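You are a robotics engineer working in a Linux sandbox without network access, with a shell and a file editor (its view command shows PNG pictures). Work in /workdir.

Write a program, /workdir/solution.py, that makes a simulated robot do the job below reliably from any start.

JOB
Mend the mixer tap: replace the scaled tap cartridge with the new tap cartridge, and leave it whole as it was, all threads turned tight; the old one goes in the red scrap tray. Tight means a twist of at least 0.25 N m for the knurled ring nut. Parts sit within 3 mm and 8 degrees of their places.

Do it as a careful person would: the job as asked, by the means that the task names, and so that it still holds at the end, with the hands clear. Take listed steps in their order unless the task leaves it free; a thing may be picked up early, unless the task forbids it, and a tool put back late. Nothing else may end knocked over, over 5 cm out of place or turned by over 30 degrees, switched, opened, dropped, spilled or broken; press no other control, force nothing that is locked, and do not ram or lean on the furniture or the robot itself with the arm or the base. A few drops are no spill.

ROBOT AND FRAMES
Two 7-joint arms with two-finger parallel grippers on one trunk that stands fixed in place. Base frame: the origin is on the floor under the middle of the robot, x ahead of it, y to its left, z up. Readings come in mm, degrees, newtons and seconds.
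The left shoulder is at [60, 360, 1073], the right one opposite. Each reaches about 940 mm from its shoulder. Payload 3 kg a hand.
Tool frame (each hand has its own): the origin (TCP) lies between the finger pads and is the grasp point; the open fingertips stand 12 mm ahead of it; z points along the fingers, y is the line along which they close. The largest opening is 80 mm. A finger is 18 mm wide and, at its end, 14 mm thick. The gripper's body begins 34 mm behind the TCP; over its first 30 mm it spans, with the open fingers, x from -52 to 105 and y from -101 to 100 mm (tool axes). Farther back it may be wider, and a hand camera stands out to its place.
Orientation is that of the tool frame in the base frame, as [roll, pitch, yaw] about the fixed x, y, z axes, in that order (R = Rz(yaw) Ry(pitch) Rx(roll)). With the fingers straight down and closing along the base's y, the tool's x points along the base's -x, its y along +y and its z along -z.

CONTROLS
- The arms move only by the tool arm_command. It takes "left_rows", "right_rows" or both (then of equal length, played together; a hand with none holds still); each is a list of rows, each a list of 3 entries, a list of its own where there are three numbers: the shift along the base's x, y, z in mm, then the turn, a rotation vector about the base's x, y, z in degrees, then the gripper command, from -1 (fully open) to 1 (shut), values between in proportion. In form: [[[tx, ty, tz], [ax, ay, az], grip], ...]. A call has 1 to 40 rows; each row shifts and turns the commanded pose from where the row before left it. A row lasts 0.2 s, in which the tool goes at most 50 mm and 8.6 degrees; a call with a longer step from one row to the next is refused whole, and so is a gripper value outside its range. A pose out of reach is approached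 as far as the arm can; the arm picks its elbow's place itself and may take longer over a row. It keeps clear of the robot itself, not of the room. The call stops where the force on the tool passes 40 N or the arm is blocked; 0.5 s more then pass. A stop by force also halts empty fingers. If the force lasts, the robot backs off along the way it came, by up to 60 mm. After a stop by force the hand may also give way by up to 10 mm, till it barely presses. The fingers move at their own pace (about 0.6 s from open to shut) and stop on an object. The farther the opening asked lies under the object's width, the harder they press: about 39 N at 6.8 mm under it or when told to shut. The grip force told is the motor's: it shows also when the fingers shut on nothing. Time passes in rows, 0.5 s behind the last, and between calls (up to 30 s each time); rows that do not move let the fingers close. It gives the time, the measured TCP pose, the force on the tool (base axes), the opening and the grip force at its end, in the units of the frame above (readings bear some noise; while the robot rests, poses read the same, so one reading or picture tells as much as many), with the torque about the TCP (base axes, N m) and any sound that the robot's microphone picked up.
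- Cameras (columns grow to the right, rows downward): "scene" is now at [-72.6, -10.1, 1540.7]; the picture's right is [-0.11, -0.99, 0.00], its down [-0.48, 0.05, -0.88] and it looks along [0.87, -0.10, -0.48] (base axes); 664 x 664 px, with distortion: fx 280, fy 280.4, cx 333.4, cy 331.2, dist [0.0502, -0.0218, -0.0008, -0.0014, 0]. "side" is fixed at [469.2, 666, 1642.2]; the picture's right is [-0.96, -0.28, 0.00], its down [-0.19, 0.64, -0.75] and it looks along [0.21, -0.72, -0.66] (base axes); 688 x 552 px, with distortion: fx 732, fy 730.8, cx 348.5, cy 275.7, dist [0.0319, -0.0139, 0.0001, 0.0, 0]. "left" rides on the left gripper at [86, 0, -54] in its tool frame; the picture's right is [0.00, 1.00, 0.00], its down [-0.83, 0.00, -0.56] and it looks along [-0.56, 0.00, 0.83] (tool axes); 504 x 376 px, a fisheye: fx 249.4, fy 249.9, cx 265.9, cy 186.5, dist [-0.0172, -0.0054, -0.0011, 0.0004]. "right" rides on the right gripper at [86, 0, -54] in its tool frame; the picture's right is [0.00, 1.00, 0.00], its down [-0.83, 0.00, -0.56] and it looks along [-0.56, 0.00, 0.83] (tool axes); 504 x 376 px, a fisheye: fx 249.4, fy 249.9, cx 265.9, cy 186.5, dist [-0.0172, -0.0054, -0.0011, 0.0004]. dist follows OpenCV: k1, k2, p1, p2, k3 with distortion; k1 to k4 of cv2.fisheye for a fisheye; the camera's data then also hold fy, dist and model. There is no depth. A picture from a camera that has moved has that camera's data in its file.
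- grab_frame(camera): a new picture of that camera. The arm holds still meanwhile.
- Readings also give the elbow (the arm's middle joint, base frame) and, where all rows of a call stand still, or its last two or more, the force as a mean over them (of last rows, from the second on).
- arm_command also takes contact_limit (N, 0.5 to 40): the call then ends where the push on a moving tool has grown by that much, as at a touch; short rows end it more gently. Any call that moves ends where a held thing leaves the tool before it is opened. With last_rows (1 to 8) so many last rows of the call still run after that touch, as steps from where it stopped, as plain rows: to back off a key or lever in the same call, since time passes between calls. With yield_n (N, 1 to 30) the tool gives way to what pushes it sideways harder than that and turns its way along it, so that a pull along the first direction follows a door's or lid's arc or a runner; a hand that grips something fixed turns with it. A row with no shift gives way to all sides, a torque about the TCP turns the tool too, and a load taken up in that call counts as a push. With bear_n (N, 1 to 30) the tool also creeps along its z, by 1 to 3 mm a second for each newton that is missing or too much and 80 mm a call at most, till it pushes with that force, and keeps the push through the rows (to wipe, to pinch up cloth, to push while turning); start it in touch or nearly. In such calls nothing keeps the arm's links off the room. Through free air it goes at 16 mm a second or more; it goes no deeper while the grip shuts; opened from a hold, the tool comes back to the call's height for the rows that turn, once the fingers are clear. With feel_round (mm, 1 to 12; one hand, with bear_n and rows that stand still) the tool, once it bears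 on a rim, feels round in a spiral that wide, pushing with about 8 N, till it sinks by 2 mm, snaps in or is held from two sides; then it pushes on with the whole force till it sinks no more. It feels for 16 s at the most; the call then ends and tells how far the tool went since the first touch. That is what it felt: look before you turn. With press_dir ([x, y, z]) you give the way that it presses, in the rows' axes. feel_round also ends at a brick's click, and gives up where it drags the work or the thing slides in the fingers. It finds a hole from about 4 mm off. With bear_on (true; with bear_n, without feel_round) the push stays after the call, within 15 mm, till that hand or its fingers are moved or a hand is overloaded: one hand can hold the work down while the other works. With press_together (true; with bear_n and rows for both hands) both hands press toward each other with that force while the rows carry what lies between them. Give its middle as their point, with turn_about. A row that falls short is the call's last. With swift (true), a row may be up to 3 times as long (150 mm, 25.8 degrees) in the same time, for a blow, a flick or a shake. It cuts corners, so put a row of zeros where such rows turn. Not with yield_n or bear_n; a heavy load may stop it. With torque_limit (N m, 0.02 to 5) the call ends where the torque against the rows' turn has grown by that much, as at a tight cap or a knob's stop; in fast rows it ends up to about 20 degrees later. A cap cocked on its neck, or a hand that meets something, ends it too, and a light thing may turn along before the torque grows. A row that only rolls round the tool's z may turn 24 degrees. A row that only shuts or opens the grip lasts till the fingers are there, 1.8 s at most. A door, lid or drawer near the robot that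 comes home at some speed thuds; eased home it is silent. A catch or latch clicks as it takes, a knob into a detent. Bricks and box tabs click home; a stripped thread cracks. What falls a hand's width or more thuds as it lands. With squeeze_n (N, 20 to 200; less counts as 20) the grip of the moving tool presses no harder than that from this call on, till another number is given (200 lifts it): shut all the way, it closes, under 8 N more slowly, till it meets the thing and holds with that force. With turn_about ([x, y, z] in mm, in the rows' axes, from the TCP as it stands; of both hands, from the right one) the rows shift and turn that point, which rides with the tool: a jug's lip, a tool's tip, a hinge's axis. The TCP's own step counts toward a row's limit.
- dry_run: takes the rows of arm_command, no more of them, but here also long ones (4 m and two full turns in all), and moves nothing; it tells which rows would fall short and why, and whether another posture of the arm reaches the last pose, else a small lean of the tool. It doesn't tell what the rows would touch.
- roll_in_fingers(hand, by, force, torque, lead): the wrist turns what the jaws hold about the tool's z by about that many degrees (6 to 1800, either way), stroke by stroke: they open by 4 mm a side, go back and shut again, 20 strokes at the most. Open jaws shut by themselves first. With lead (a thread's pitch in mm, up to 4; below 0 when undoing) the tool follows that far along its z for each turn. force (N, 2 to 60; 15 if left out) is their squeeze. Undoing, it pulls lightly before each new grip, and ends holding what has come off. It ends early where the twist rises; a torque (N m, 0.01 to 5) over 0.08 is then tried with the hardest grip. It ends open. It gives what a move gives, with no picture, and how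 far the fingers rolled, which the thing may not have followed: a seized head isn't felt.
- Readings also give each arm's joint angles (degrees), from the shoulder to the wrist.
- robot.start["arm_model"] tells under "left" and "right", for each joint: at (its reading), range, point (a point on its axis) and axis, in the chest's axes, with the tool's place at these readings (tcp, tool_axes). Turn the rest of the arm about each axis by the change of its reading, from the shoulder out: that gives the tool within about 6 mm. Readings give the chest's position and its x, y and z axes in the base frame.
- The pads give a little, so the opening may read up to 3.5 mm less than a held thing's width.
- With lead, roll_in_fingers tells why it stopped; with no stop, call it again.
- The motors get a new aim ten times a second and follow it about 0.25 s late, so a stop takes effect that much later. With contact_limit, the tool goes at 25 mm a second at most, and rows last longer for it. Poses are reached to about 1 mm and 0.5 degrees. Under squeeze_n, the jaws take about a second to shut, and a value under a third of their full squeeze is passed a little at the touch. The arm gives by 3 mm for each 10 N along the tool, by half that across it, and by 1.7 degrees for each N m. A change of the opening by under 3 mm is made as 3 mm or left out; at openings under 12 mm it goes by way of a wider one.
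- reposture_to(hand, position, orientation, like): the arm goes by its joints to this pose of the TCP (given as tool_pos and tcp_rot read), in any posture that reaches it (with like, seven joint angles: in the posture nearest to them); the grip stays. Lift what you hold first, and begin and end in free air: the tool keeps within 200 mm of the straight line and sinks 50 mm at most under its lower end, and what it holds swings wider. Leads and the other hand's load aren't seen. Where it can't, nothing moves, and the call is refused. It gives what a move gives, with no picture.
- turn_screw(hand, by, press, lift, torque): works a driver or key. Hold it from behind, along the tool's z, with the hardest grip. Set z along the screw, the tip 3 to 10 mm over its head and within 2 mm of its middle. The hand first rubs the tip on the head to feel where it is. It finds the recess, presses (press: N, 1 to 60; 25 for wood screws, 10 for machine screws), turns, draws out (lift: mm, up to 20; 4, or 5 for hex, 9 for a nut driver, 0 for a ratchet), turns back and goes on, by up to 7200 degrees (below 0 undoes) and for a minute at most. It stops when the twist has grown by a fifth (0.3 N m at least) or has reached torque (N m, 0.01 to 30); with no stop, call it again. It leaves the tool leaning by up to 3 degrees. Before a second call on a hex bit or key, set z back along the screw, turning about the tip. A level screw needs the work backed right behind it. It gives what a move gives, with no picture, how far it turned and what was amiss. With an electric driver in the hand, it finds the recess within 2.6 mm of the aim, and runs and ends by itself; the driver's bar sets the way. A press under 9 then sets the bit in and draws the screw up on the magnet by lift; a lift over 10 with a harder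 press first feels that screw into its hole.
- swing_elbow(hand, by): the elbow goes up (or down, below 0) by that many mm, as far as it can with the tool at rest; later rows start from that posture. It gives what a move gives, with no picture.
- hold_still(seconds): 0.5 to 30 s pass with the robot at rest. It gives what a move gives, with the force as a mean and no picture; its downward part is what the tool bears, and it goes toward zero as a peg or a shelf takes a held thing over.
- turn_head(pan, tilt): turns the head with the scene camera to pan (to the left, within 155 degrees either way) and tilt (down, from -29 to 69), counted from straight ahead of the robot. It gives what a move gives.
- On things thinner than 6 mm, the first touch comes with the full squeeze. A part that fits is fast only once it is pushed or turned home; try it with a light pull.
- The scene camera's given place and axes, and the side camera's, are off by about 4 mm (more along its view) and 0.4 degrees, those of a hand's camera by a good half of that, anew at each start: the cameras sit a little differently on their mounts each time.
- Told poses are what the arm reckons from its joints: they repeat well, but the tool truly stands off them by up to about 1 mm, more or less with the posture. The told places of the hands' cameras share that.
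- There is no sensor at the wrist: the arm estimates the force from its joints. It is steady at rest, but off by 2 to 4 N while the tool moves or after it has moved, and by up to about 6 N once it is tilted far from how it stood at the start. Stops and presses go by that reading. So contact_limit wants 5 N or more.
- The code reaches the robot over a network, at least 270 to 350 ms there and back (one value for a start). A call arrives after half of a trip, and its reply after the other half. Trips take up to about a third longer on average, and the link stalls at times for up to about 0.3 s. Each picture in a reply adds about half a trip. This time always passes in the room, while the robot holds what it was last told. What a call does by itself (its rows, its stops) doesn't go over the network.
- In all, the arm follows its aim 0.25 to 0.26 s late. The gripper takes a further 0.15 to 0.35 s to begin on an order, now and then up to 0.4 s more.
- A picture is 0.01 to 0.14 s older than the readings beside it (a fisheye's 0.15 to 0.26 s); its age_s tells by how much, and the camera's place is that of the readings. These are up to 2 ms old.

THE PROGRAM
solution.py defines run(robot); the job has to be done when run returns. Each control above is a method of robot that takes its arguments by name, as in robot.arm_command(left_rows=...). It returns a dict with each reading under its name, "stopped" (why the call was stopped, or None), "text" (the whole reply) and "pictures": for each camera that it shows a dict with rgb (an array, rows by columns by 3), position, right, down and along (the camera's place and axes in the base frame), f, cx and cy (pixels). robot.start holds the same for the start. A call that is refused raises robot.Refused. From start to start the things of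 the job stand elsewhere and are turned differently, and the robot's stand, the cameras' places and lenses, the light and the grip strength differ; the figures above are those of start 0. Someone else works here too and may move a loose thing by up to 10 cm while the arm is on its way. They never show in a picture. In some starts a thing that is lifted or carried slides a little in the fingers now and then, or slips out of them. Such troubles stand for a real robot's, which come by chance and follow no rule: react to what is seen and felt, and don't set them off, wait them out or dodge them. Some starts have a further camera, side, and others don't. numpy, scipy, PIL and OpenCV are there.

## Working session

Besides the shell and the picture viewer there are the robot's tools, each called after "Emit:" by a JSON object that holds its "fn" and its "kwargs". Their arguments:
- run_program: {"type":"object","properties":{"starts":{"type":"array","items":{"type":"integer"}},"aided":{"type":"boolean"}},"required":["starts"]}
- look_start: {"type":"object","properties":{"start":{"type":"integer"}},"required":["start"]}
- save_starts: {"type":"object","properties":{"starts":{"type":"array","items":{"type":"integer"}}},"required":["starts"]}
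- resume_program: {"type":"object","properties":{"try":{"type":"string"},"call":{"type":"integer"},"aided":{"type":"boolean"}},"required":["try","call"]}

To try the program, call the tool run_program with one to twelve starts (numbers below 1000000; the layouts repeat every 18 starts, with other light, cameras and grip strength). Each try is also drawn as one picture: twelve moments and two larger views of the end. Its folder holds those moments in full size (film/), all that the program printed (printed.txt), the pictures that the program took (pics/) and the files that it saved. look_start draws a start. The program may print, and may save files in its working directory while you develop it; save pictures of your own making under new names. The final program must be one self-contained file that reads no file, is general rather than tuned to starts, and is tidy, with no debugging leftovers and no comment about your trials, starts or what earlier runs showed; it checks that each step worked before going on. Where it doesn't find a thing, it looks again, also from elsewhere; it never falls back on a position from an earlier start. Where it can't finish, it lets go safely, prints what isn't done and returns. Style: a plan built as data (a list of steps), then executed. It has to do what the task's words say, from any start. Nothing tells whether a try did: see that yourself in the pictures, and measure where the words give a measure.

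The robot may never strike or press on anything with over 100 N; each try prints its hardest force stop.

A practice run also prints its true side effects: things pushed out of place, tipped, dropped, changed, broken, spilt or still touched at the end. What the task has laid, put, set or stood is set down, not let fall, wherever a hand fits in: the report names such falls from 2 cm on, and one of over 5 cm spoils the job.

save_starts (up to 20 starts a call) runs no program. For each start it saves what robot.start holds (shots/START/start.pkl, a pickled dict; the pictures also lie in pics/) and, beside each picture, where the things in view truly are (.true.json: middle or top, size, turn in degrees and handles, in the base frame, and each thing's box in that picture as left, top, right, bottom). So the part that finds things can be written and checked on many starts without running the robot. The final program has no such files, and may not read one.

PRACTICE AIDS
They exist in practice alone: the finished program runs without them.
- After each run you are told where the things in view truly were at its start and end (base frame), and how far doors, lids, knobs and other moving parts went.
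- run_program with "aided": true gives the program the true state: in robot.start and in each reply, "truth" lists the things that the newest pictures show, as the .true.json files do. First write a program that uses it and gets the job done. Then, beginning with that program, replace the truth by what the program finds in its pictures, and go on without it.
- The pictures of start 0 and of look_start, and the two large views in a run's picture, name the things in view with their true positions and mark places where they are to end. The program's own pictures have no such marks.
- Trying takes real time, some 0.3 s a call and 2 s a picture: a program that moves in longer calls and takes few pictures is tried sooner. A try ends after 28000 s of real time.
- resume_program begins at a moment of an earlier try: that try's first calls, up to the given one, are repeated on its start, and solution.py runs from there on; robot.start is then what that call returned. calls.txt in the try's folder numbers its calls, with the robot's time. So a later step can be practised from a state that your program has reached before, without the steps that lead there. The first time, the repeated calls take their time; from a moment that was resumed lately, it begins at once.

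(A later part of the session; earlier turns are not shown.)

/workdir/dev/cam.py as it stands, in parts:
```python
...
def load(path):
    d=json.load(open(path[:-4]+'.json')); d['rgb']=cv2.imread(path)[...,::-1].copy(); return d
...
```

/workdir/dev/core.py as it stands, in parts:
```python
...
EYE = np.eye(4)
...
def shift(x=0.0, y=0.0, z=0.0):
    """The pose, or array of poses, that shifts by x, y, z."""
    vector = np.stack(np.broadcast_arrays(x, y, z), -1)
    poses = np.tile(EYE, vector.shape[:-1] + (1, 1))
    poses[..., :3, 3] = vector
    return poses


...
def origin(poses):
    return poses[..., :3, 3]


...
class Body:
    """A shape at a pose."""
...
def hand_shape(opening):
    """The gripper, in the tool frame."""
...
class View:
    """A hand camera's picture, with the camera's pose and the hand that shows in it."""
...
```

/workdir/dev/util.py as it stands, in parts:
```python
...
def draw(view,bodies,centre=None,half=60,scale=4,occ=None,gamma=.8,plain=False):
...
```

```bash
cd /workdir/dev; sed -n 48,68p src/15_shapes.py; sed -n 1,22p src/20_vision.py; cat /workdir/runs/017_start3/printed.txt | cut -c1-230
```

```text
def hand_shape(opening):
    """The gripper, in the tool frame."""
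    fingers = [Box((-wide, wide), (side * (opening / 2 + inner), side * (opening / 2 + outer)), z, "hand")
               for side in (-1, 1)
               for wide, inner, outer, z in ((9, 0, 14, (-9, FINGERTIP)), (10, 4, 21, (-19, -9)),
                                             (10.5, 9, 28, (-34, -19)))]
    return Shape(*fingers,
                 Box((-22, 22), (-101, 101), (-44, -34), "hand"),
                 Box((-32, 32), (-101, 101), (-100, -44), "hand"),
                 Box((-52, -32), (-45, 45), (-110, -43.5), "hand"), step=8)


CAMERA_AND_WRIST = Shape(
    Box((-20, 20), (-24, 24), (-32, 0), "hand", at=shift(86, 0, -54) @ turn(y=-34)),
    rod((90, -75), (35, -125), 10, "hand"),
    rod((0, -100), (0, -260), 55, "hand"), step=16)


def hand_points(opening):
    """Points all over the hand, in the tool frame."""
    return np.concatenate([hand_shape(round(opening)).skin, CAMERA_AND_WRIST.skin])

# ---------------------------------------------------------------------------------------------
# Pictures, and fitting shapes to them
# ---------------------------------------------------------------------------------------------

# Colours as blobs (log red/green, log blue/green, spread), counted from the worktop's wood.
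GREY = (-0.17, 0.24)
COLOURS = {
    "wood": [(0.0, 0.0, 0.04), (-0.035, 0.06, 0.028)],
    "grey": [(*GREY, 0.05), (-0.12, 0.17, 0.035), (-0.30, 0.27, 0.07)],
    "red": [(0.9, 0.17, 0.17), (0.55, 0.15, 0.12)],
    "blue": [(-0.55, 0.77, 0.16), (-0.33, 0.56, 0.09)],
    "brass": [(0.0, -0.48, 0.13), (-0.03, -0.25, 0.06)],
    "beige": [(-0.115, 0.03, 0.035), (-0.14, 0.12, 0.03)],
}
# "sky" is chrome that mirrors what is above it; "chrome" may mirror the worktop as well.
MATERIALS = ["sky", "chrome", "granite", "paper", "white", "red", "blue", "brass", "beige"]
EDGE_LAYER = len(MATERIALS)
DOUBT = 0.05


def blur(image, sigma):
find the tap and the things around it
  fit flat q 0.66 s 2530 leaflet [ 869.4  155.6 1043.4] tilt 0 yaw -176.7
  fit flat q 1.30 s 1131 tray [ 764.1 -168.9  923.3] tilt 0 yaw -87.1
  fit flat q 0.87 s 145 new cartridge [580.5 -25.8 945.8] tilt 0 yaw -65.1
measure where the tap stands
#1 t10 r n11  [389.9, -359.6, 1268.0] yaw -0.1 tilt 0.0 F [0.5, -1.9, -0.7] Tz -0.08 w 80.0  
#2 t15 l n20  [700.5, 100.5, 1125.7] yaw -90.2 tilt 0.2 F [0.2, -1.0, -1.4] Tz -0.27 w 80.0  
> gauge lever:on the tap
  #4 t18 l n5  [698.4, 99.0, 1122.9] yaw -89.7 tilt 0.3 F [0.3, -1.3, -1.8] Tz -0.16 w 80.0  
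  #5 t19 l n1  [698.4, 99.0, 1122.9] yaw -89.7 tilt 0.3 F [0.5, -1.6, -1.8] Tz -0.15 w 0.0  
  #6 t22 l n15 {'contact_limit': 6} [697.7, 99.6, 1096.4] yaw -90.1 tilt 0.2 F [-0.4, -0.1, 0.2] Tz -0.09 w 0.0 STOP the force on the tool changed by as much 
  #7 t24 l n6 {'bear_n': 6} [697.8, 99.6, 1096.4] yaw -90.1 tilt 0.2 F [-0.8, 0.0, 5.0] Tz -0.09 w 0.0  
  #8 t26 l n3  [697.8, 99.6, 1135.9] yaw -90.2 tilt 0.4 F [0.3, -0.5, -0.6] Tz -0.12 w 0.0  
< gauge 2.434502624727429 lever [ 698.   138.7 1074.7] tilt 0 yaw -90.0 | TRUE#3 [698.0, 139.0, 1077.0] tilt 0 yaw -90.0 on the tap
#9 t29 l n5  [698.1, 99.8, 1125.3] yaw -89.6 tilt 0.1 F [-0.5, -0.3, 0.3] Tz -0.14 w 79.8  
#11 t33 l n16  [698.4, 99.5, 1125.3] yaw -0.1 tilt 0.1 F [-0.5, -0.7, 0.3] Tz -0.11 w 79.8  
#13 t37 l n12  [697.9, 99.5, 1125.3] yaw 59.9 tilt 0.2 F [-0.4, 0.0, -0.5] Tz -0.12 w 79.8  
calib [-0.2 -0.6 -0. ] [-0.   0.1  0. ] tap [698.3 100.2 910.4] 90.08 [698.0, 100.0, 1036.0]
pull off the lever
> locate lever:on the tap
> pick lever:on the tap
  #15 t46 l n23  [697.6, 99.3, 1121.3] yaw -89.9 tilt 0.0 F [0.0, 0.0, 0.1] Tz -0.1 w 68.8  
  #16 t50 l n12 {'contact_limit': 8} [698.4, 100.4, 1077.1] yaw -89.9 tilt 0.0 F [-1.1, 0.3, -1.0] Tz -0.04 w 68.8  
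  #17 t51 l n2  [698.4, 100.2, 1076.4] yaw -89.9 tilt 0.0 F [-0.6, 0.1, -1.0] Tz -0.03 w 68.8  
  #18 t53 l n1  [698.3, 100.2, 1076.4] yaw -89.9 tilt 0.0 F [-0.3, 0.6, -1.2] Tz -0.04 w 42.4  
  #19 t56 l n12 {'contact_limit': 40} [699.0, 100.2, 1100.8] yaw -89.9 tilt 0.0 F [-0.7, 1.0, -2.4] Tz -0.21 w 42.4  ['heard: pop']
> rearrange lever:held
    plan_move 1 grips 42 spots 0.1s ('left', 'w', 42.4, 'grasp', array([-0.,  0., 19.]), 'picktilt 0', array([728. , 462.9, 929.6]), 'tilt 0', 'stance', 0, 'cost 24')
  > carry lever:held
    #20 t62 l n26  [728.0, 463.7, 959.6] yaw -89.9 tilt 0.1 F [0.8, -1.6, -1.7] Tz -0.29 w 42.4  
    #21 t66 l n11 {'contact_limit': 6} [728.1, 462.2, 929.5] yaw -90.4 tilt 0.0 F [0.4, 0.8, -0.2] Tz -0.09 w 42.4 STOP the force on the tool changed by as much 
    #22 t68 l n1  [728.1, 462.2, 929.4] yaw -90.4 tilt 0.1 F [0.0, 1.0, -0.6] Tz -0.12 w 60.4  
    #23 t69 l n4  [727.5, 462.2, 974.0] yaw -90.4 tilt 0.1 F [0.2, 1.2, 0.0] Tz -0.15 w 60.4  
    > confirm lever:loose
        refine q 1.03 s 91 [0.3 0.  0. ] [ 0.   0.  -0.1]
    < confirm None lever [728.4 501.3 930.1] tilt 0 yaw -90.4 | TRUE#24 [728.0, 501.0, 930.0] tilt 0 yaw -91.0 loose
> locate lever:loose
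pull off the dome
> locate dome:on the tap
> pick dome:on the tap
  #25 t74 l n18  [699.2, 100.0, 1089.8] yaw 0.2 tilt 0.3 F [-0.1, -0.5, -0.4] Tz -0.15 w 77.3  
  #26 t78 l n12 {'contact_limit': 8} [697.6, 99.6, 1043.5] yaw 0.2 tilt 0.1 F [1.2, -0.6, -0.1] Tz 0.04 w 77.3  
  #27 t79 l n2  [698.8, 100.4, 1045.0] yaw 0.2 tilt 0.1 F [1.0, -0.7, 0.0] Tz -0.05 w 77.3  
  #28 t80 l n2  [697.6, 100.7, 1043.9] yaw 0.2 tilt 0.4 F [0.4, -0.9, -0.1] Tz -0.01 w 77.3  
  #29 t82 l n2  [698.7, 99.7, 1044.7] yaw -0.3 tilt 0.1 F [-0.2, -1.0, -0.1] Tz -0.05 w 77.3  
  #30 t84 l n1  [698.6, 100.1, 1044.8] yaw -0.3 tilt 0.1 F [-0.6, -0.9, -0.3] Tz -0.04 w 51.1  
  #31 t87 l n12 {'contact_limit': 40} [699.0, 99.8, 1068.7] yaw -0.3 tilt 0.1 F [0.0, 1.7, -0.6] Tz -0.17 w 51.1  ['heard: pop']
> rearrange dome:held
    plan_move 1 grips 43 spots 0.1s ('left', 'w', 51.1, 'grasp', array([ 0. , -0.3, 25.4]), 'picktilt 0', array([728.3, 682. , 935.8]), 'tilt 0', 'stance', 0, 'cost 35')
  > carry dome:held
    #32 t95 l n37  [727.2, 682.3, 965.5] yaw 0.1 tilt 0.1 F [0.2, -0.2, -0.4] Tz -0.2 w 51.1  
    #33 t98 l n11 {'contact_limit': 6} [728.1, 682.8, 935.8] yaw 0.1 tilt 0.0 F [0.5, 0.7, 4.0] Tz -0.06 w 51.1  
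    #34 t100 l n1  [728.2, 683.1, 934.7] yaw 0.1 tilt 0.0 F [0.8, 0.4, 0.7] Tz -0.04 w 69.2  
    #35 t101 l n3  [728.5, 682.7, 979.5] yaw 0.1 tilt 0.0 F [1.6, 0.5, -1.3] Tz 0.01 w 69.2  
    > confirm dome:loose
        refine q 1.06 s 58 [-0.3  0.5  0. ] [0. 0. 0.]
    < confirm None dome [727.8 682.8 927.6] tilt 0 yaw -89.9 | TRUE#36 [728.0, 683.0, 927.0] tilt 0 yaw -90.0 loose
> locate dome:loose
unscrew the ring nut
> locate ring nut:on the tap
> unscrew ring nut:on the tap
  #37 t107 l n22  [698.4, 100.6, 1090.1] yaw 0.1 tilt 0.0 F [0.7, 0.1, -0.6] Tz -0.16 w 61.2  
  #38 t111 l n12 {'contact_limit': 8} [698.4, 100.3, 1044.8] yaw 0.1 tilt 0.0 F [0.5, -0.8, 0.5] Tz -0.07 w 61.2  
  #39 t114 l n10  [698.6, 100.8, 1045.0] yaw 171.0 tilt 0.3 F [0.5, -0.3, 0.1] Tz -0.15 w 61.2  
  #40 t115 l n1  [698.1, 99.8, 1044.6] yaw 171.3 tilt 0.4 F [0.9, -2.8, 0.8] Tz -0.13 w 46.4  
  #41 t118 l n12  [698.3, 99.9, 1045.6] yaw 44.2 tilt 0.2 F [4.0, -4.3, -3.4] Tz -0.19 w 46.4  
  #42 t120 l n1  [698.4, 100.0, 1045.6] yaw 44.1 tilt 0.2 F [1.7, -0.4, 0.1] Tz -0.18 w 61.4  
  #43 t124 l n12  [698.8, 100.3, 1048.6] yaw 173.4 tilt 0.5 F [-0.1, -0.2, 0.2] Tz -0.16 w 61.4  
  #44 t125 l n2  [698.1, 100.6, 1044.7] yaw 173.4 tilt 0.4 F [-0.8, -0.3, 0.8] Tz -0.13 w 61.4  
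  #45 t127 l n1  [697.9, 100.1, 1044.6] yaw 173.4 tilt 0.4 F [-0.8, -0.6, 0.6] Tz -0.16 w 46.7  
  #46 t130 l n12  [698.5, 100.3, 1045.6] yaw 44.6 tilt 0.3 F [4.5, -3.1, -4.0] Tz -0.23 w 46.7  
  #47 t132 l n1  [698.5, 100.3, 1045.7] yaw 44.8 tilt 0.3 F [0.5, -1.1, -0.1] Tz -0.29 w 60.6  
  #48 t136 l n12  [697.8, 100.4, 1048.2] yaw 173.0 tilt 0.4 F [-0.3, -0.6, 0.9] Tz 0.02 w 60.6  
  #49 t137 l n2  [699.1, 100.4, 1044.5] yaw 173.4 tilt 0.4 F [-0.1, -0.2, 1.1] Tz 0.07 w 60.6  
  #50 t138 l n2  [697.7, 100.2, 1045.4] yaw 172.9 tilt 0.4 F [-0.5, 0.2, 1.6] Tz -0.08 w 60.6  
  #51 t139 l n2  [698.8, 100.4, 1044.4] yaw 172.9 tilt 0.4 F [-0.7, 0.6, 1.2] Tz -0.11 w 60.6  
  #52 t141 l n1  [698.6, 100.2, 1045.3] yaw 172.9 tilt 0.1 F [-1.0, 0.5, 2.6] Tz -0.13 w 46.7  
  #53 t144 l n12  [698.1, 99.8, 1046.3] yaw 44.0 tilt 0.1 F [-0.1, 0.2, -5.7] Tz -0.17 w 46.7  
  #54 t147 l n1  [698.2, 99.7, 1046.4] yaw 44.0 tilt 0.1 F [0.3, -0.2, 0.1] Tz -0.16 w 60.6  
  #55 t150 l n12  [698.4, 100.9, 1048.4] yaw 173.1 tilt 0.1 F [-0.9, -0.4, 0.6] Tz -0.27 w 60.6  
  #56 t151 l n2  [698.3, 99.5, 1045.0] yaw 173.3 tilt 0.1 F [0.6, -0.2, 0.5] Tz -0.13 w 60.6  
  #57 t153 l n1  [698.3, 99.8, 1045.2] yaw 173.3 tilt 0.0 F [-0.5, 2.1, 1.1] Tz -0.18 w 46.5  
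  #58 t157 l n12  [698.3, 99.8, 1046.0] yaw 43.9 tilt 0.1 F [0.1, 3.2, -3.0] Tz -0.2 w 46.5  
  #59 t158 l n1  [698.4, 99.7, 1046.2] yaw 43.8 tilt 0.1 F [-0.4, 1.8, 0.8] Tz -0.19 w 60.4  
  #60 t162 l n12  [698.6, 99.2, 1048.7] yaw 172.9 tilt 0.3 F [0.1, 0.1, -0.8] Tz -0.21 w 60.4  
  #61 t163 l n2  [697.6, 100.1, 1044.4] yaw 173.4 tilt 0.3 F [0.6, -0.3, -0.1] Tz -0.1 w 60.4  
  #62 t164 l n2  [698.6, 100.4, 1045.6] yaw 172.9 tilt 0.2 F [0.4, -0.3, -0.7] Tz -0.14 w 60.4  
  #63 t166 l n1  [698.5, 100.1, 1045.6] yaw 172.8 tilt 0.1 F [1.3, -2.8, -0.6] Tz -0.14 w 46.4  
  #64 t169 l n12  [698.4, 100.3, 1048.5] yaw 44.0 tilt 0.2 F [0.5, -0.2, -0.5] Tz -0.08 w 46.4  
  #65 t173 l n12 {'contact_limit': 12} [698.3, 100.4, 1072.4] yaw 43.8 tilt 0.1 F [1.1, 0.3, -2.5] Tz -0.2 w 46.4  
> rearrange ring nut:held
    plan_move 1 grips 39 spots 0.1s ('left', 'w', 46.4, 'grasp', array([-0. ,  0. , 16.5]), 'picktilt 0', array([638. , 376. , 926.9]), 'tilt 0', 'stance', 0, 'cost 34')
  > carry ring nut:held
    #66 t178 l n23  [638.9, 377.0, 957.2] yaw 45.1 tilt 0.0 F [-0.4, 0.5, -0.1] Tz 0.12 w 46.4  
    #67 t182 l n11 {'contact_limit': 6} [638.3, 375.4, 928.5] yaw 45.1 tilt 0.1 F [-0.8, -0.5, 1.1] Tz 0.03 w 46.4 STOP the force on the tool changed by as much 
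    #68 t183 l n1  [638.3, 375.4, 928.5] yaw 45.1 tilt 0.1 F [-0.1, -0.3, 0.6] Tz 0.03 w 64.4  
    #69 t185 l n4  [637.7, 375.8, 973.9] yaw 45.1 tilt 0.1 F [1.4, 0.6, -0.2] Tz -0.33 w 64.4  
    > confirm ring nut:loose
        refine q 1.04 s 66 [0.2 0.8 0. ] [0. 0. 0.]
    < confirm None ring nut [638.4 375.4 920.9] tilt 0 yaw -44.9 | TRUE#70 [638.0, 375.0, 921.0] tilt 0 yaw -12.0 loose
> locate ring nut:loose
put the scaled cartridge into the tray
> locate scaled cartridge:on the tap
> locate tray:glimpsed
  > inspect tray:glimpsed
    #71 t192 l n25  [703.8, -153.2, 1031.7] yaw -14.8 tilt 30.0 F [-0.5, -0.6, -0.9] Tz -0.05 w 80.0  
    #73 t194 l n5  [703.8, -153.0, 1031.8] yaw -15.3 tilt 30.0 F [-0.3, -0.2, -0.7] Tz -0.02 w 80.0  
      fit flat q 1.20 s 889 tray [ 764.5 -165.1  922.9] tilt 0 yaw -86.4 | TRUE#74 None tilt None yaw -87.0
      fit flat q 1.20 s 889 tray [ 764.5 -165.1  922.9] tilt 0 yaw 93.6 | TRUE#74 None tilt None yaw -87.0
  < inspect True tray [ 764.5 -165.1  922.9] tilt 0 yaw -86.4 | TRUE#74 None tilt None yaw -87.0 loose
  plan_move 406 grips 9 spots 0.3s ('right', 'w', 23.8, 'grasp', array([ 0. ,  0. , 50.5]), 'picktilt 15', array([ 764.5, -165.1,  964.9]), 'tilt 15', 'stance', 0, 'cost 16')
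> carry scaled cartridge:on the tap
  > pick scaled cartridge:on the tap
    #75 t205 l n26  [389.8, 360.1, 1318.3] yaw -0.1 tilt 0.1 F [0.5, 1.5, 0.3] Tz -0.11 w 80.0  
    #76 t211 r n22  [686.4, 96.7, 1100.0] yaw 15.0 tilt 14.9 F [-0.1, -0.1, -1.2] Tz 0.07 w 50.0  
    #77 t214 r n12 {'contact_limit': 8} [698.7, 100.2, 1057.3] yaw 15.1 tilt 15.0 F [-0.6, -1.1, -0.3] Tz -0.06 w 50.0  
    #78 t216 r n1  [698.8, 100.1, 1057.8] yaw 15.1 tilt 15.0 F [0.0, -0.9, 0.1] Tz 0.0 w 22.2  
    #79 t219 r n12 {'contact_limit': 40} [698.6, 100.6, 1083.6] yaw 15.1 tilt 15.0 F [1.1, -1.3, -2.4] Tz -0.02 w 22.2  
  #80 t224 r n20  [764.8, -165.6, 992.5] yaw 15.0 tilt 15.1 F [-1.6, 0.4, -0.5] Tz 0.01 w 22.2  
  > confirm tray:loose
      refine q 1.23 s 445 [-3.5 -3.2  0. ] [ 0.  0. -1.]
  < confirm None tray [ 761.  -168.3  922.9] tilt 0 yaw -87.4 | TRUE#81 None tilt None yaw -87.0 loose
  #82 t227 r n10 {'contact_limit': 6} [764.8, -165.8, 965.6] yaw 15.0 tilt 15.1 F [0.7, -1.0, 1.8] Tz 0.02 w 22.2  
  #83 t229 r n1  [764.6, -165.7, 963.4] yaw 15.0 tilt 15.1 F [-0.1, -1.3, 0.4] Tz 0.04 w 49.2  
  #84 t230 r n3  [752.7, -169.1, 1006.8] yaw 15.0 tilt 15.1 F [0.2, -0.7, -0.6] Tz -0.02 w 49.2  
  > confirm scaled cartridge:loose
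      refine q 0.44 s 27 [ 1.2 -0.4  0. ] [0. 0. 0.]
  < confirm None scaled cartridge [ 764.5 -165.8  949.4] tilt 0 yaw -90.0 | TRUE#85 [763.0, -166.0, 949.0] tilt 0 yaw -90.0 loose
> locate scaled cartridge:loose
seat the new cartridge
> fetch new cartridge:glimpsed
  > locate new cartridge:glimpsed
    > inspect new cartridge:glimpsed
      #86 t236 r n21  [389.8, -359.7, 1268.4] yaw 0.1 tilt 0.4 F [-0.9, 0.2, -1.5] Tz -0.08 w 49.2  
      #87 t241 l n22  [581.3, -25.3, 1021.0] yaw -0.1 tilt 0.1 F [-0.1, -1.0, 0.1] Tz -0.1 w 80.0  
      #89 t244 l n5  [580.5, -26.1, 1020.8] yaw -0.1 tilt 0.1 F [0.0, -0.6, 0.1] Tz -0.1 w 80.0  
        fit flat q 1.07 s 170 new cartridge [581.3 -24.5 945.4] tilt 0 yaw -76.4 | TRUE#90 [580.0, -25.0, 945.0] tilt 0 yaw -76.0
    < inspect True new cartridge [581.3 -24.5 945.4] tilt 0 yaw -76.4 | TRUE#90 [580.0, -25.0, 945.0] tilt 0 yaw -76.0 loose
  > pick new cartridge:loose
    #91 t248 l n6  [582.3, -24.0, 1005.6] yaw 13.6 tilt 0.4 F [-1.2, -0.5, -0.9] Tz -0.23 w 50.0  
    > confirm new cartridge:loose
        refine q 1.11 s 90 [0.  0.1 0. ] [-0.  0. -0.]
        refine q 1.01 s 82 [0.2 0.3 0. ] [-0.   0.   1.7]
        refine q 1.11 s 83 [0.1 0.1 0. ] [-0.   0.  -0.6]
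        refine q 1.01 s 82 [0.3 0.  0. ] [-0.   0.  -4.2]
    < confirm None new cartridge [581.3 -24.5 945.4] tilt 0 yaw -76.4 | TRUE#92 [580.0, -25.0, 945.0] tilt 0 yaw -76.0 loose
    #93 t253 l n12 {'contact_limit': 8} [582.5, -24.0, 961.5] yaw 13.6 tilt 0.2 F [0.2, -0.8, 0.8] Tz -0.24 w 50.0  
    #94 t255 l n1  [582.6, -24.0, 961.6] yaw 13.6 tilt 0.3 F [-0.2, -0.4, 0.7] Tz -0.24 w 22.4  
> offer new cartridge:held
  #95 t259 l n18  [698.3, 100.4, 1137.2] yaw 0.3 tilt 0.2 F [-1.4, -0.5, -1.2] Tz -0.26 w 22.4  
  > check_hold new cartridge:held
      refine q 0.24 s 20 [ 2.   0.3 -1.7] [-0.   1.2 -1. ]
      refine q 0.25 s 21 [3.1 0.3 3.1] [-0.   2.3 -1.1]
      refine q 0.24 s 20 [4.1 0.3 8. ] [-0.1  3.5 -1.2]
  < check_hold None new cartridge [ 700.   100.7 1118.1] tilt 2 yaw -90.8 | TRUE#96 [696.0, 100.0, 1120.0] tilt 0 yaw -90.0 held
  #97 t262 l n6  [695.2, 100.1, 1097.5] yaw 0.9 tilt 2.5 F [0.5, -0.6, -1.8] Tz 0.05 w 22.4  
  #98 t266 l n13 {'contact_limit': 7} [695.7, 100.1, 1070.1] yaw 1.4 tilt 2.5 F [0.1, -0.9, 0.6] Tz 0.12 w 22.4 STOP the force on the tool changed by as much 
  #99 t268 l n6 {'bear_n': 10} [695.6, 100.1, 1070.1] yaw 1.4 tilt 2.7 F [-1.6, 0.0, 9.8] Tz 0.11 w 22.4  
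  #100 t269 l n1  [695.7, 100.1, 1070.0] yaw 1.4 tilt 2.5 F [0.0, -1.0, 0.0] Tz 0.11 w 36.5  
#101 t271 l n4  [693.4, 100.2, 1108.5] yaw 1.4 tilt 2.5 F [1.8, 1.1, 1.6] Tz -0.18 w 36.5  
> gauge new cartridge:on the tap
  #102 t273 l n5  [697.9, 99.7, 1106.6] yaw 0.0 tilt 0.3 F [1.0, 1.3, 1.9] Tz -0.18 w 36.5  
  #103 t274 l n1  [697.8, 99.8, 1106.7] yaw 0.0 tilt 0.3 F [0.7, 1.1, 1.8] Tz -0.21 w 0.0  
  #104 t276 l n8 {'contact_limit': 6} [699.0, 99.5, 1100.3] yaw 0.0 tilt 0.3 F [1.4, 0.9, 1.2] Tz -0.04 w 0.0 STOP the force on the tool changed by as much 
  #105 t278 l n6 {'bear_n': 25} [700.1, 99.5, 1094.8] yaw -0.1 tilt 0.8 F [4.2, 0.5, 22.6] Tz -0.18 w 0.0  
  #106 t280 l n2  [696.7, 100.8, 1117.9] yaw -0.1 tilt 0.9 F [-0.2, 0.0, 0.3] Tz -0.21 w 0.0  
< gauge 6.399999999999864 new cartridge [ 697.3  100.2 1041.4] tilt 0 yaw -89.9 | TRUE#96 [696.0, 100.0, 1120.0] tilt 0 yaw -90.0 on the tap
> gauge new cartridge:on the tap
  #107 t282 l n5  [697.9, 100.6, 1106.6] yaw 0.4 tilt 0.4 F [0.9, -0.1, 0.0] Tz -0.05 w 0.0  
  #108 t283 l n1  [697.9, 100.6, 1106.6] yaw 0.4 tilt 0.4 F [0.9, -0.1, 0.2] Tz -0.05 w 0.0  
  #109 t285 l n8 {'contact_limit': 6} [698.1, 100.4, 1094.6] yaw 0.4 tilt 0.2 F [0.1, 0.3, 1.3] Tz -0.01 w 0.0 STOP the force on the tool changed by as much 
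  #110 t287 l n6 {'bear_n': 30} [700.8, 99.8, 1088.4] yaw 0.2 tilt 1.1 F [2.5, 1.2, 28.4] Tz -0.1 w 0.0  
  #111 t288 l n3  [696.2, 100.6, 1113.9] yaw 0.2 tilt 1.2 F [-1.8, 0.0, -0.7] Tz -0.22 w 0.0  
< gauge 0.0 new cartridge [ 697.3  100.2 1041.4] tilt 0 yaw -89.9 | TRUE#96 [696.0, 100.0, 1120.0] tilt 0 yaw -90.0 on the tap
screw the ring nut tight
> fetch ring nut:loose
  > locate ring nut:loose
  > pick ring nut:loose
    #112 t293 l n14  [638.6, 376.3, 973.5] yaw 45.0 tilt 0.0 F [0.1, -0.9, 1.5] Tz -0.22 w 73.2  
    > confirm ring nut:loose
        refine q 1.00 s 64 [0.1 0.7 0. ] [0. 0. 0.]
    < confirm None ring nut [638.4 375.4 920.9] tilt 0 yaw -44.9 | TRUE#113 [638.0, 375.0, 921.0] tilt 0 yaw -12.0 loose
    #114 t295 l n2  [638.9, 374.9, 971.0] yaw 45.0 tilt 0.1 F [0.3, -1.6, 2.0] Tz -0.1 w 73.2  
    #115 t298 l n12 {'contact_limit': 8} [638.2, 375.0, 926.7] yaw 45.0 tilt 0.4 F [0.7, -1.4, 1.1] Tz 0.04 w 73.2  
    #116 t300 l n1  [638.2, 375.0, 926.8] yaw 45.0 tilt 0.4 F [1.0, -1.6, 0.9] Tz 0.04 w 46.4  
> offer ring nut:held
  #117 t306 l n23  [698.2, 99.7, 1102.9] yaw 30.5 tilt 0.4 F [0.3, -1.3, -0.8] Tz -0.04 w 46.4  
  > check_hold ring nut:held
      refine q 0.19 s 11 [ 1.1  0.8 -1.1] [-0.3  0.5 -0. ]
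      refine q 0.19 s 11 [1.6 1.1 4.5] [-0.1  0.2 -0. ]
      refine q 0.19 s 11 [ 2.1  1.4 10.1] [ 0. -0.  0.]
  < check_hold None ring nut [ 698.5   99.8 1097. ] tilt 0 yaw -59.5 | TRUE#118 [699.0, 100.0, 1096.0] tilt 1 yaw -26.0 held
  #119 t309 l n6  [698.4, 99.7, 1063.2] yaw 30.0 tilt 0.2 F [0.4, -0.3, -0.3] Tz -0.18 w 46.4  
  #120 t311 l n8 {'contact_limit': 7} [697.6, 99.7, 1044.5] yaw 30.0 tilt 0.3 F [0.2, -0.2, 0.9] Tz -0.06 w 46.4 STOP the force on the tool changed by as much 
  #121 t313 l n6 {'bear_n': 10} [697.6, 99.7, 1044.5] yaw 30.0 tilt 0.3 F [-4.1, -0.4, 9.0] Tz -0.01 w 46.4  
  #122 t315 l n1  [697.6, 99.7, 1044.5] yaw 30.0 tilt 0.3 F [0.0, 0.2, 0.9] Tz -0.04 w 60.4  
> screw_down ring nut:on the tap
  #123 t316 l n1  [697.6, 99.7, 1044.5] yaw 30.0 tilt 0.3 F [0.0, 0.0, 0.9] Tz -0.05 w 60.4  
  #124 t318 l n2  [699.1, 99.9, 1042.0] yaw 52.1 tilt 0.6 F [-0.5, -1.1, 5.0] Tz -0.07 w 60.4  
  #125 t319 l n2  [697.3, 100.3, 1042.2] yaw 52.0 tilt 0.3 F [0.1, -0.3, 0.2] Tz -0.11 w 60.4  
  #126 t320 l n2  [698.0, 100.3, 1044.2] yaw 52.0 tilt 0.4 F [0.7, -0.5, -0.5] Tz -0.18 w 60.4  
  #127 t322 l n1  [698.4, 100.2, 1045.1] yaw 52.0 tilt 0.4 F [1.0, -0.3, 1.9] Tz -0.19 w 46.2  
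  #128 t328 l n20 {'torque_limit': 0.45} [697.9, 100.3, 1044.2] yaw 172.7 tilt 0.3 F [0.6, -0.5, 2.6] Tz -0.2 w 46.2  
  #129 t329 l n1  [698.6, 100.1, 1042.3] yaw 173.2 tilt 0.7 F [0.2, -0.1, -0.4] Tz -0.18 w 61.2  
  #130 t332 l n12  [698.9, 100.9, 1042.9] yaw 43.4 tilt 1.0 F [-1.0, -0.3, -0.3] Tz -0.14 w 61.2  
  #131 t333 l n2  [698.0, 99.6, 1044.9] yaw 43.0 tilt 0.3 F [-0.4, 0.0, -0.6] Tz -0.28 w 61.2  
  #132 t335 l n1  [698.0, 99.7, 1045.0] yaw 43.0 tilt 0.3 F [-0.4, 0.0, -0.6] Tz -0.27 w 46.5  
  #133 t341 l n20 {'torque_limit': 0.45} [698.5, 99.9, 1043.9] yaw 172.6 tilt 0.3 F [4.9, -0.6, 1.8] Tz -0.07 w 46.5  
  #134 t343 l n1  [698.5, 99.9, 1043.8] yaw 172.4 tilt 0.3 F [0.9, -0.3, -0.3] Tz -0.1 w 60.6  
  #135 t346 l n12  [698.0, 100.0, 1043.0] yaw 44.0 tilt 0.3 F [0.5, 0.7, -1.0] Tz -0.16 w 60.6  
  #136 t348 l n2  [697.8, 100.0, 1045.0] yaw 43.5 tilt 0.3 F [0.0, 0.6, -1.1] Tz -0.24 w 60.6  
  #137 t350 l n1  [698.0, 99.9, 1044.2] yaw 43.5 tilt 0.2 F [0.0, 0.3, -1.5] Tz -0.16 w 46.9  
  #138 t356 l n20 {'torque_limit': 0.45} [698.6, 100.3, 1043.3] yaw 172.7 tilt 0.5 F [0.2, 1.0, 2.1] Tz -0.22 w 46.9  
  #139 t358 l n1  [698.5, 99.9, 1042.2] yaw 172.7 tilt 0.6 F [-0.1, 1.2, -0.1] Tz -0.12 w 61.0  
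  #140 t361 l n12  [698.5, 99.6, 1042.8] yaw 42.9 tilt 0.6 F [0.6, -0.7, 0.1] Tz -0.23 w 61.0  
  #141 t362 l n2  [697.6, 99.9, 1044.9] yaw 42.6 tilt 0.6 F [1.5, -0.8, 0.0] Tz -0.31 w 61.0  
  #142 t363 l n2  [698.6, 101.2, 1044.7] yaw 43.1 tilt 0.6 F [0.7, -1.6, 1.2] Tz -0.28 w 61.0  
  #143 t365 l n2  [698.4, 100.2, 1044.7] yaw 43.1 tilt 0.4 F [0.1, -1.0, 0.4] Tz -0.2 w 61.0  
  #144 t367 l n1  [698.4, 100.2, 1044.8] yaw 43.1 tilt 0.4 F [-1.3, -0.4, 2.3] Tz -0.16 w 46.5  
  #145 t372 l n20 {'torque_limit': 0.45} [697.9, 100.2, 1043.8] yaw 172.5 tilt 0.5 F [-4.6, 1.7, 2.6] Tz -0.39 w 46.5  
  #146 t373 l n1  [697.8, 100.2, 1043.7] yaw 172.3 tilt 0.5 F [-0.7, 0.8, -0.1] Tz -0.46 w 60.6  
  #147 t377 l n12  [698.9, 99.9, 1043.1] yaw 44.0 tilt 0.9 F [-0.1, 0.2, 0.5] Tz -0.13 w 60.6  
  #148 t378 l n2  [697.8, 100.1, 1044.6] yaw 43.5 tilt 0.3 F [-0.4, 0.3, 0.3] Tz -0.18 w 60.6  
  #149 t380 l n1  [698.1, 99.8, 1044.6] yaw 43.5 tilt 0.2 F [-1.6, 0.6, 0.2] Tz -0.21 w 46.2  
  #150 t384 l n20 {'torque_limit': 0.45} [698.7, 101.1, 1043.7] yaw -109.9 tilt 0.3 F [2.7, 0.8, -0.6] Tz -0.36 w 46.4 STOP the torque grew by the amount asked; the 
  #151 t385 l n1  [698.5, 100.4, 1043.8] yaw -112.1 tilt 0.3 F [0.9, 0.5, 0.1] Tz 0.11 w 46.2  
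  #152 t386 l n1  [698.7, 100.8, 1043.8] yaw -113.8 tilt 0.3 F [0.8, 1.2, 0.0] Tz 0.74 w 46.2  
  #153 t388 l n1  [698.5, 100.4, 1043.9] yaw -115.6 tilt 0.3 F [0.4, -0.1, -0.9] Tz 0.0 w 60.2  
#154 t390 l n4  [698.1, 100.4, 1088.5] yaw -115.6 tilt 0.3 F [0.5, -0.3, 0.0] Tz 0.01 w 60.2  
> gauge ring nut:on the tap
  #155 t394 l n19  [698.4, 99.8, 1075.1] yaw 0.1 tilt 0.1 F [1.2, -0.1, -0.5] Tz 0.01 w 60.2  
  #156 t396 l n1  [698.4, 99.7, 1075.2] yaw 0.1 tilt 0.1 F [1.0, -0.2, -0.6] Tz 0.0 w 29.3  
  #157 t398 l n8 {'contact_limit': 6} [698.4, 100.6, 1057.2] yaw 0.1 tilt 0.1 F [0.9, -0.7, 0.3] Tz 0.16 w 29.3 STOP the force on the tool changed by as much 
  #158 t401 l n6 {'bear_n': 6} [698.3, 100.6, 1057.1] yaw 0.1 tilt 0.1 F [0.0, -0.7, 5.0] Tz 0.17 w 29.3  
  #159 t402 l n3  [698.5, 100.0, 1098.2] yaw 0.1 tilt 0.4 F [-0.1, 0.7, 0.1] Tz -0.07 w 29.3  
< gauge 0.1999999999998181 ring nut [ 698.3  100.2 1034.4] tilt 0 yaw -59.9 | TRUE#118 [699.0, 100.0, 1096.0] tilt 1 yaw -26.0 on the tap
push the dome on
> fetch dome:loose
  > locate dome:loose
  > pick dome:loose
    #160 t408 l n24  [727.8, 683.3, 981.2] yaw 0.0 tilt 0.3 F [-1.0, 0.5, 0.0] Tz -0.2 w 78.1  
    > confirm dome:loose
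        refine q 1.08 s 59 [-0.5  0.7  0. ] [0. 0. 0.]
    < confirm None dome [727.8 682.8 927.6] tilt 0 yaw -89.9 | TRUE#161 [728.0, 683.0, 927.0] tilt 0 yaw -90.0 loose
    #162 t412 l n12 {'contact_limit': 8} [728.4, 683.4, 935.0] yaw 0.0 tilt 0.3 F [-0.3, 0.5, -0.5] Tz -0.12 w 78.1  
    #163 t414 l n2  [727.7, 682.5, 935.6] yaw 0.5 tilt 0.5 F [0.1, 0.9, -1.1] Tz -0.15 w 78.1  
    #164 t416 l n1  [727.6, 682.4, 935.4] yaw 0.5 tilt 0.5 F [-0.1, 0.9, -1.0] Tz -0.15 w 51.1  
> offer dome:held
  #165 t424 l n36  [698.8, 100.1, 1111.9] yaw 0.1 tilt 0.1 F [1.0, -0.7, -1.3] Tz -0.18 w 51.1  
  > check_hold dome:held
      refine q 0.20 s 8 [ 0.2  0.2 -0.6] [ 0. -1.  0.]
      refine q 0.19 s 8 [1.1 0.2 4.3] [ 0.  -0.2  0. ]
      refine q 0.14 s 6 [2.4 0.2 8.5] [-0.   1.1 -0. ]
  < check_hold None dome [ 699.   100.1 1104.1] tilt 0 yaw -89.9 | TRUE#166 [699.0, 100.0, 1103.0] tilt 1 yaw -90.0 held
  #167 t427 l n6  [698.7, 100.5, 1078.7] yaw 0.1 tilt 0.1 F [0.0, -0.4, 0.1] Tz -0.35 w 51.1  
  #168 t428 l n2  [697.8, 100.1, 1078.9] yaw 0.1 tilt 0.4 F [0.5, -0.1, 0.6] Tz -0.36 w 51.1  
  #169 t431 l n12 {'contact_limit': 7} [698.1, 100.0, 1045.7] yaw 0.1 tilt 0.1 F [-0.1, -0.7, 4.6] Tz -0.18 w 51.1  
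  #170 t433 l n6 {'bear_n': 10} [698.1, 99.9, 1045.6] yaw 0.1 tilt 0.3 F [0.5, -0.2, 8.7] Tz -0.21 w 51.1  
  #171 t435 l n1  [697.9, 100.0, 1045.6] yaw 0.1 tilt 0.1 F [-0.6, -0.2, 0.3] Tz -0.17 w 65.2  
#172 t437 l n4  [698.0, 100.3, 1085.5] yaw 0.1 tilt 0.1 F [-0.1, -0.7, -0.6] Tz -0.34 w 65.2  
> gauge dome:on the tap
  #173 t438 l n5  [697.6, 100.3, 1082.0] yaw 0.1 tilt 0.1 F [0.0, 0.2, -0.7] Tz -0.14 w 65.2  
  #174 t440 l n1  [697.7, 100.3, 1082.3] yaw 0.1 tilt 0.1 F [0.0, 0.0, -0.4] Tz -0.14 w 30.2  
  #175 t442 l n8 {'contact_limit': 6} [698.9, 100.0, 1066.5] yaw 0.1 tilt 0.1 F [-0.9, 0.0, -0.2] Tz -0.12 w 30.2 STOP the force on the tool changed by as much 
  #176 t444 l n6 {'bear_n': 25} [699.1, 100.1, 1065.5] yaw 0.1 tilt 0.6 F [-1.3, 2.2, 24.8] Tz -0.16 w 30.2  ['heard: snap']
  #177 t446 l n3  [697.8, 99.9, 1093.8] yaw 0.1 tilt 0.7 F [0.3, 0.3, -0.8] Tz -0.08 w 30.2  
< gauge 0.2999999999999545 dome [ 698.3  100.2 1036.6] tilt 0 yaw -89.9 | TRUE#166 [699.0, 100.0, 1103.0] tilt 1 yaw -90.0 on the tap
push the lever on
> fetch lever:loose
  > locate lever:loose
  > pick lever:loose
    #178 t451 l n18  [728.1, 462.3, 975.2] yaw -90.8 tilt 0.2 F [0.1, -1.0, 0.0] Tz -0.04 w 69.2  
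    > confirm lever:loose
        refine q 1.04 s 92 [-0.1 -0.3  0. ] [-0.  -0.  -0.1]
    < confirm None lever [728.4 501.3 930.1] tilt 0 yaw -90.4 | TRUE#179 [728.0, 501.0, 930.0] tilt 0 yaw -91.0 loose
    #180 t455 l n12 {'contact_limit': 8} [727.5, 461.9, 928.7] yaw -90.3 tilt 0.1 F [-0.2, -0.1, 0.5] Tz -0.08 w 69.2  
    #181 t457 l n2  [728.4, 462.3, 929.8] yaw -90.3 tilt 0.1 F [-0.5, 0.6, 0.4] Tz -0.16 w 69.2  
    #182 t459 l n1  [728.3, 462.4, 929.9] yaw -90.3 tilt 0.1 F [-0.4, 0.5, 0.2] Tz -0.15 w 42.4  
> offer lever:held
  #183 t465 l n27  [698.6, 100.3, 1113.7] yaw -90.3 tilt 0.1 F [1.0, 0.3, -1.5] Tz -0.06 w 42.4  
  > check_hold lever:held
      refine q 0.63 s 42 [ 0.2 -0.4  0.9] [ 1.2 -0.  -0.2]
      refine q 0.63 s 45 [-0.4 -2.3  3.7] [-1.7  0.   0.7]
      refine q 0.63 s 45 [-0.4 -2.7  9.2] [-2.   0.   0.7]
  < check_hold None lever [ 698.3  139.2 1114. ] tilt 0 yaw -89.6 | TRUE#184 [699.0, 139.0, 1115.0] tilt 0 yaw -90.0 held
  #185 t467 l n3  [698.2, 101.1, 1104.0] yaw -90.3 tilt 0.1 F [0.7, 1.0, -0.9] Tz -0.07 w 42.4  
  #186 t469 l n2  [698.3, 99.8, 1104.2] yaw -90.6 tilt 0.2 F [-0.2, 0.7, -0.9] Tz -0.09 w 42.4  
  #187 t472 l n10 {'contact_limit': 7} [698.2, 100.2, 1078.1] yaw -90.6 tilt 0.3 F [0.7, -2.0, 1.3] Tz -0.07 w 42.4  
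  #188 t474 l n6 {'bear_n': 10} [698.2, 100.2, 1077.9] yaw -90.7 tilt 0.3 F [-0.5, -1.3, 8.7] Tz -0.09 w 42.4  
  #189 t476 l n1  [698.2, 100.2, 1077.9] yaw -90.6 tilt 0.2 F [0.0, 0.9, 0.3] Tz -0.11 w 56.4  
#190 t478 l n3  [698.4, 100.9, 1117.2] yaw -90.6 tilt 0.2 F [0.2, 1.0, 0.2] Tz -0.12 w 56.4  
> gauge lever:on the tap
  #191 t480 l n5  [698.2, 100.7, 1115.2] yaw -90.1 tilt 0.3 F [0.2, 0.3, 0.6] Tz -0.16 w 56.4  
  #192 t481 l n1  [698.3, 100.5, 1115.5] yaw -90.1 tilt 0.3 F [0.3, 0.3, 0.6] Tz -0.16 w 0.0  
  #193 t484 l n8 {'contact_limit': 6} [698.3, 100.0, 1097.7] yaw -89.8 tilt 0.1 F [0.6, 0.0, 0.9] Tz -0.13 w 0.0 STOP the force on the tool changed by as much 
  #194 t486 l n6 {'bear_n': 25} [698.5, 100.0, 1096.2] yaw -89.8 tilt 0.5 F [-0.1, 0.6, 24.7] Tz -0.1 w 0.0  ['heard: snap']
  #195 t487 l n3  [697.6, 101.2, 1126.2] yaw -89.8 tilt 0.4 F [-0.7, -0.3, -0.4] Tz -0.09 w 0.0  
< gauge -0.20000000000004547 lever [ 698.3  139.3 1077.1] tilt 0 yaw -89.9 | TRUE#184 [699.0, 139.0, 1115.0] tilt 0 yaw -90.0 on the tap
clear the hands
#196 t492 l n20  [390.6, 360.3, 1318.6] yaw -0.4 tilt 0.1 F [-0.1, -0.1, 1.2] Tz -0.06 w 0.0  
The tap is mended.
```

```bash
cd /workdir/dev; cat mont.py; cat > t15.py <<'E'
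from util import *
d=pickle.load(open('/workdir/runs/017_start3/log.pkl','rb'))
L=d['log']
def pose_of(o,side):
    p=shift(*o[side+'_tool_pos']); p[:3,:3]=Rotation.from_euler('xyz',o[side+'_tcp_rot'],True).as_matrix(); return p
ims=[]
for n in (96,118,166,184):
    name,k,o=L[n-1]; side=k['camera']
    v=View(o['pictures'][side],Body(hand_shape(round(o[side+'_opening'])),pose_of(o,side)))
    ims.append(draw(v,[],origin(v.hand.pose)-[0,0,10],half=110,scale=2.2,plain=True))
    like=v.like
    im=np.uint8(255*np.dstack([like['blue'],like['grey']*.7+like['brass']*.3,like['wood']*.5+like['brass']*.5]))
    v2=View(o['pictures'][side],v.hand); v2.rgb=np.float32(im[...,::-1])
    ims.append(draw(v2,[],origin(v.hand.pose)-[0,0,10],half=110,scale=2.2,plain=True,gamma=1))
cv2.imwrite('m.png',np.vstack([np.hstack(ims[0::2]),np.hstack(ims[1::2])]))
E
rm -f m.png; python t15.py
```

```text
import sys,cv2,numpy as np,glob,os
def mont(files,out,cols=3,scale=1.0,crop=None):
    ims=[]
    for f in files:
        i=cv2.imread(f)
        if crop: i=i[crop[1]:crop[3],crop[0]:crop[2]]
        i=cv2.resize(i,None,fx=scale,fy=scale,interpolation=cv2.INTER_CUBIC if scale>1 else cv2.INTER_AREA)
        cv2.putText(i,f.split('/')[-3][:14]+' '+os.path.basename(f)[:-4],(4,14),0,0.45,(0,255,255),1); ims.append(i)
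    tile(ims,out,cols)
def tile(ims,out,cols):
    h=max(i.shape[0] for i in ims);w=max(i.shape[1] for i in ims)
    ims=[cv2.copyMakeBorder(i if i.ndim==3 else cv2.cvtColor(i,cv2.COLOR_GRAY2BGR),0,h-i.shape[0],0,w-i.shape[1],0) for i in ims]
    while len(ims)%cols: ims.append(np.zeros_like(ims[0]))
    cv2.imwrite(out,np.vstack([np.hstack(ims[i:i+cols]) for i in range(0,len(ims),cols)]))
if __name__=='__main__':
    import argparse
    a=argparse.ArgumentParser();a.add_argument('files',nargs='+');a.add_argument('-c',type=int,default=3);a.add_argument('-s',type=float,default=1);a.add_argument('-r',type=int,nargs=4);a.add_argument('-o',default='/workdir/m.png')
    a=a.parse_args();mont(a.files,a.o,a.c,a.s,a.r)Traceback (most recent call last):
  File "/workdir/dev/t15.py", line 9, in <module>
    v=View(o['pictures'][side],Body(hand_shape(round(o[side+'_opening'])),pose_of(o,side)))
                                                     ~^^^^^^^^^^^^^^^^^
KeyError: 'left_opening'
```

View /workdir/dev/m.png

```text
The path /workdir/dev/m.png does not exist. Please provide a valid path.
```

```bash
cd /workdir/dev; cat >> util.py <<'E'
def pose_of(o,side):
    p=shift(*o[side+'_tool_pos']); p[:3,:3]=Rotation.from_euler('xyz',o[side+'_tcp_rot'],True).as_matrix(); return p
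def runlog(run):
    return pickle.load(open(glob.glob(f'/workdir/runs/{run}*/log.pkl')[0],'rb'))
def logview(d,n,corr=EYE):
    r=dict(d['start'])
    for name,k,o in d['log'][:n-1]:
        if name!='grab_frame': r.update(o)
    name,k,o=d['log'][n-1]; side=k['camera']
    v=View(o['pictures'][side],Body(hand_shape(round(r[side+'_opening'])),pose_of(r,side)),corr); v.truth={t['name']:t for t in o.get('truth',[])}; v.side=side
    return v
E
cat > t15.py <<'E'
from util import *
d=runlog('017')
ims=[]
for n in (96,118,166,184):
    v=logview(d,n)
    ims.append(draw(v,[],origin(v.hand.pose)-[0,0,10],half=110,scale=2.2,plain=True))
    like=v.like
    im=np.uint8(255*np.dstack([like['blue'],like['grey']*.7+like['brass']*.3,like['wood']*.5+like['brass']*.5]))
    v2=logview(d,n); v2.rgb=np.float32(im[...,::-1])
    ims.append(draw(v2,[],origin(v.hand.pose)-[0,0,10],half=110,scale=2.2,plain=True,gamma=1))
cv2.imwrite('m.png',np.vstack([np.hstack(ims[0::2]),np.hstack(ims[1::2])]))
E
rm -f m.png; python t15.py
```

```text
(no output)
```

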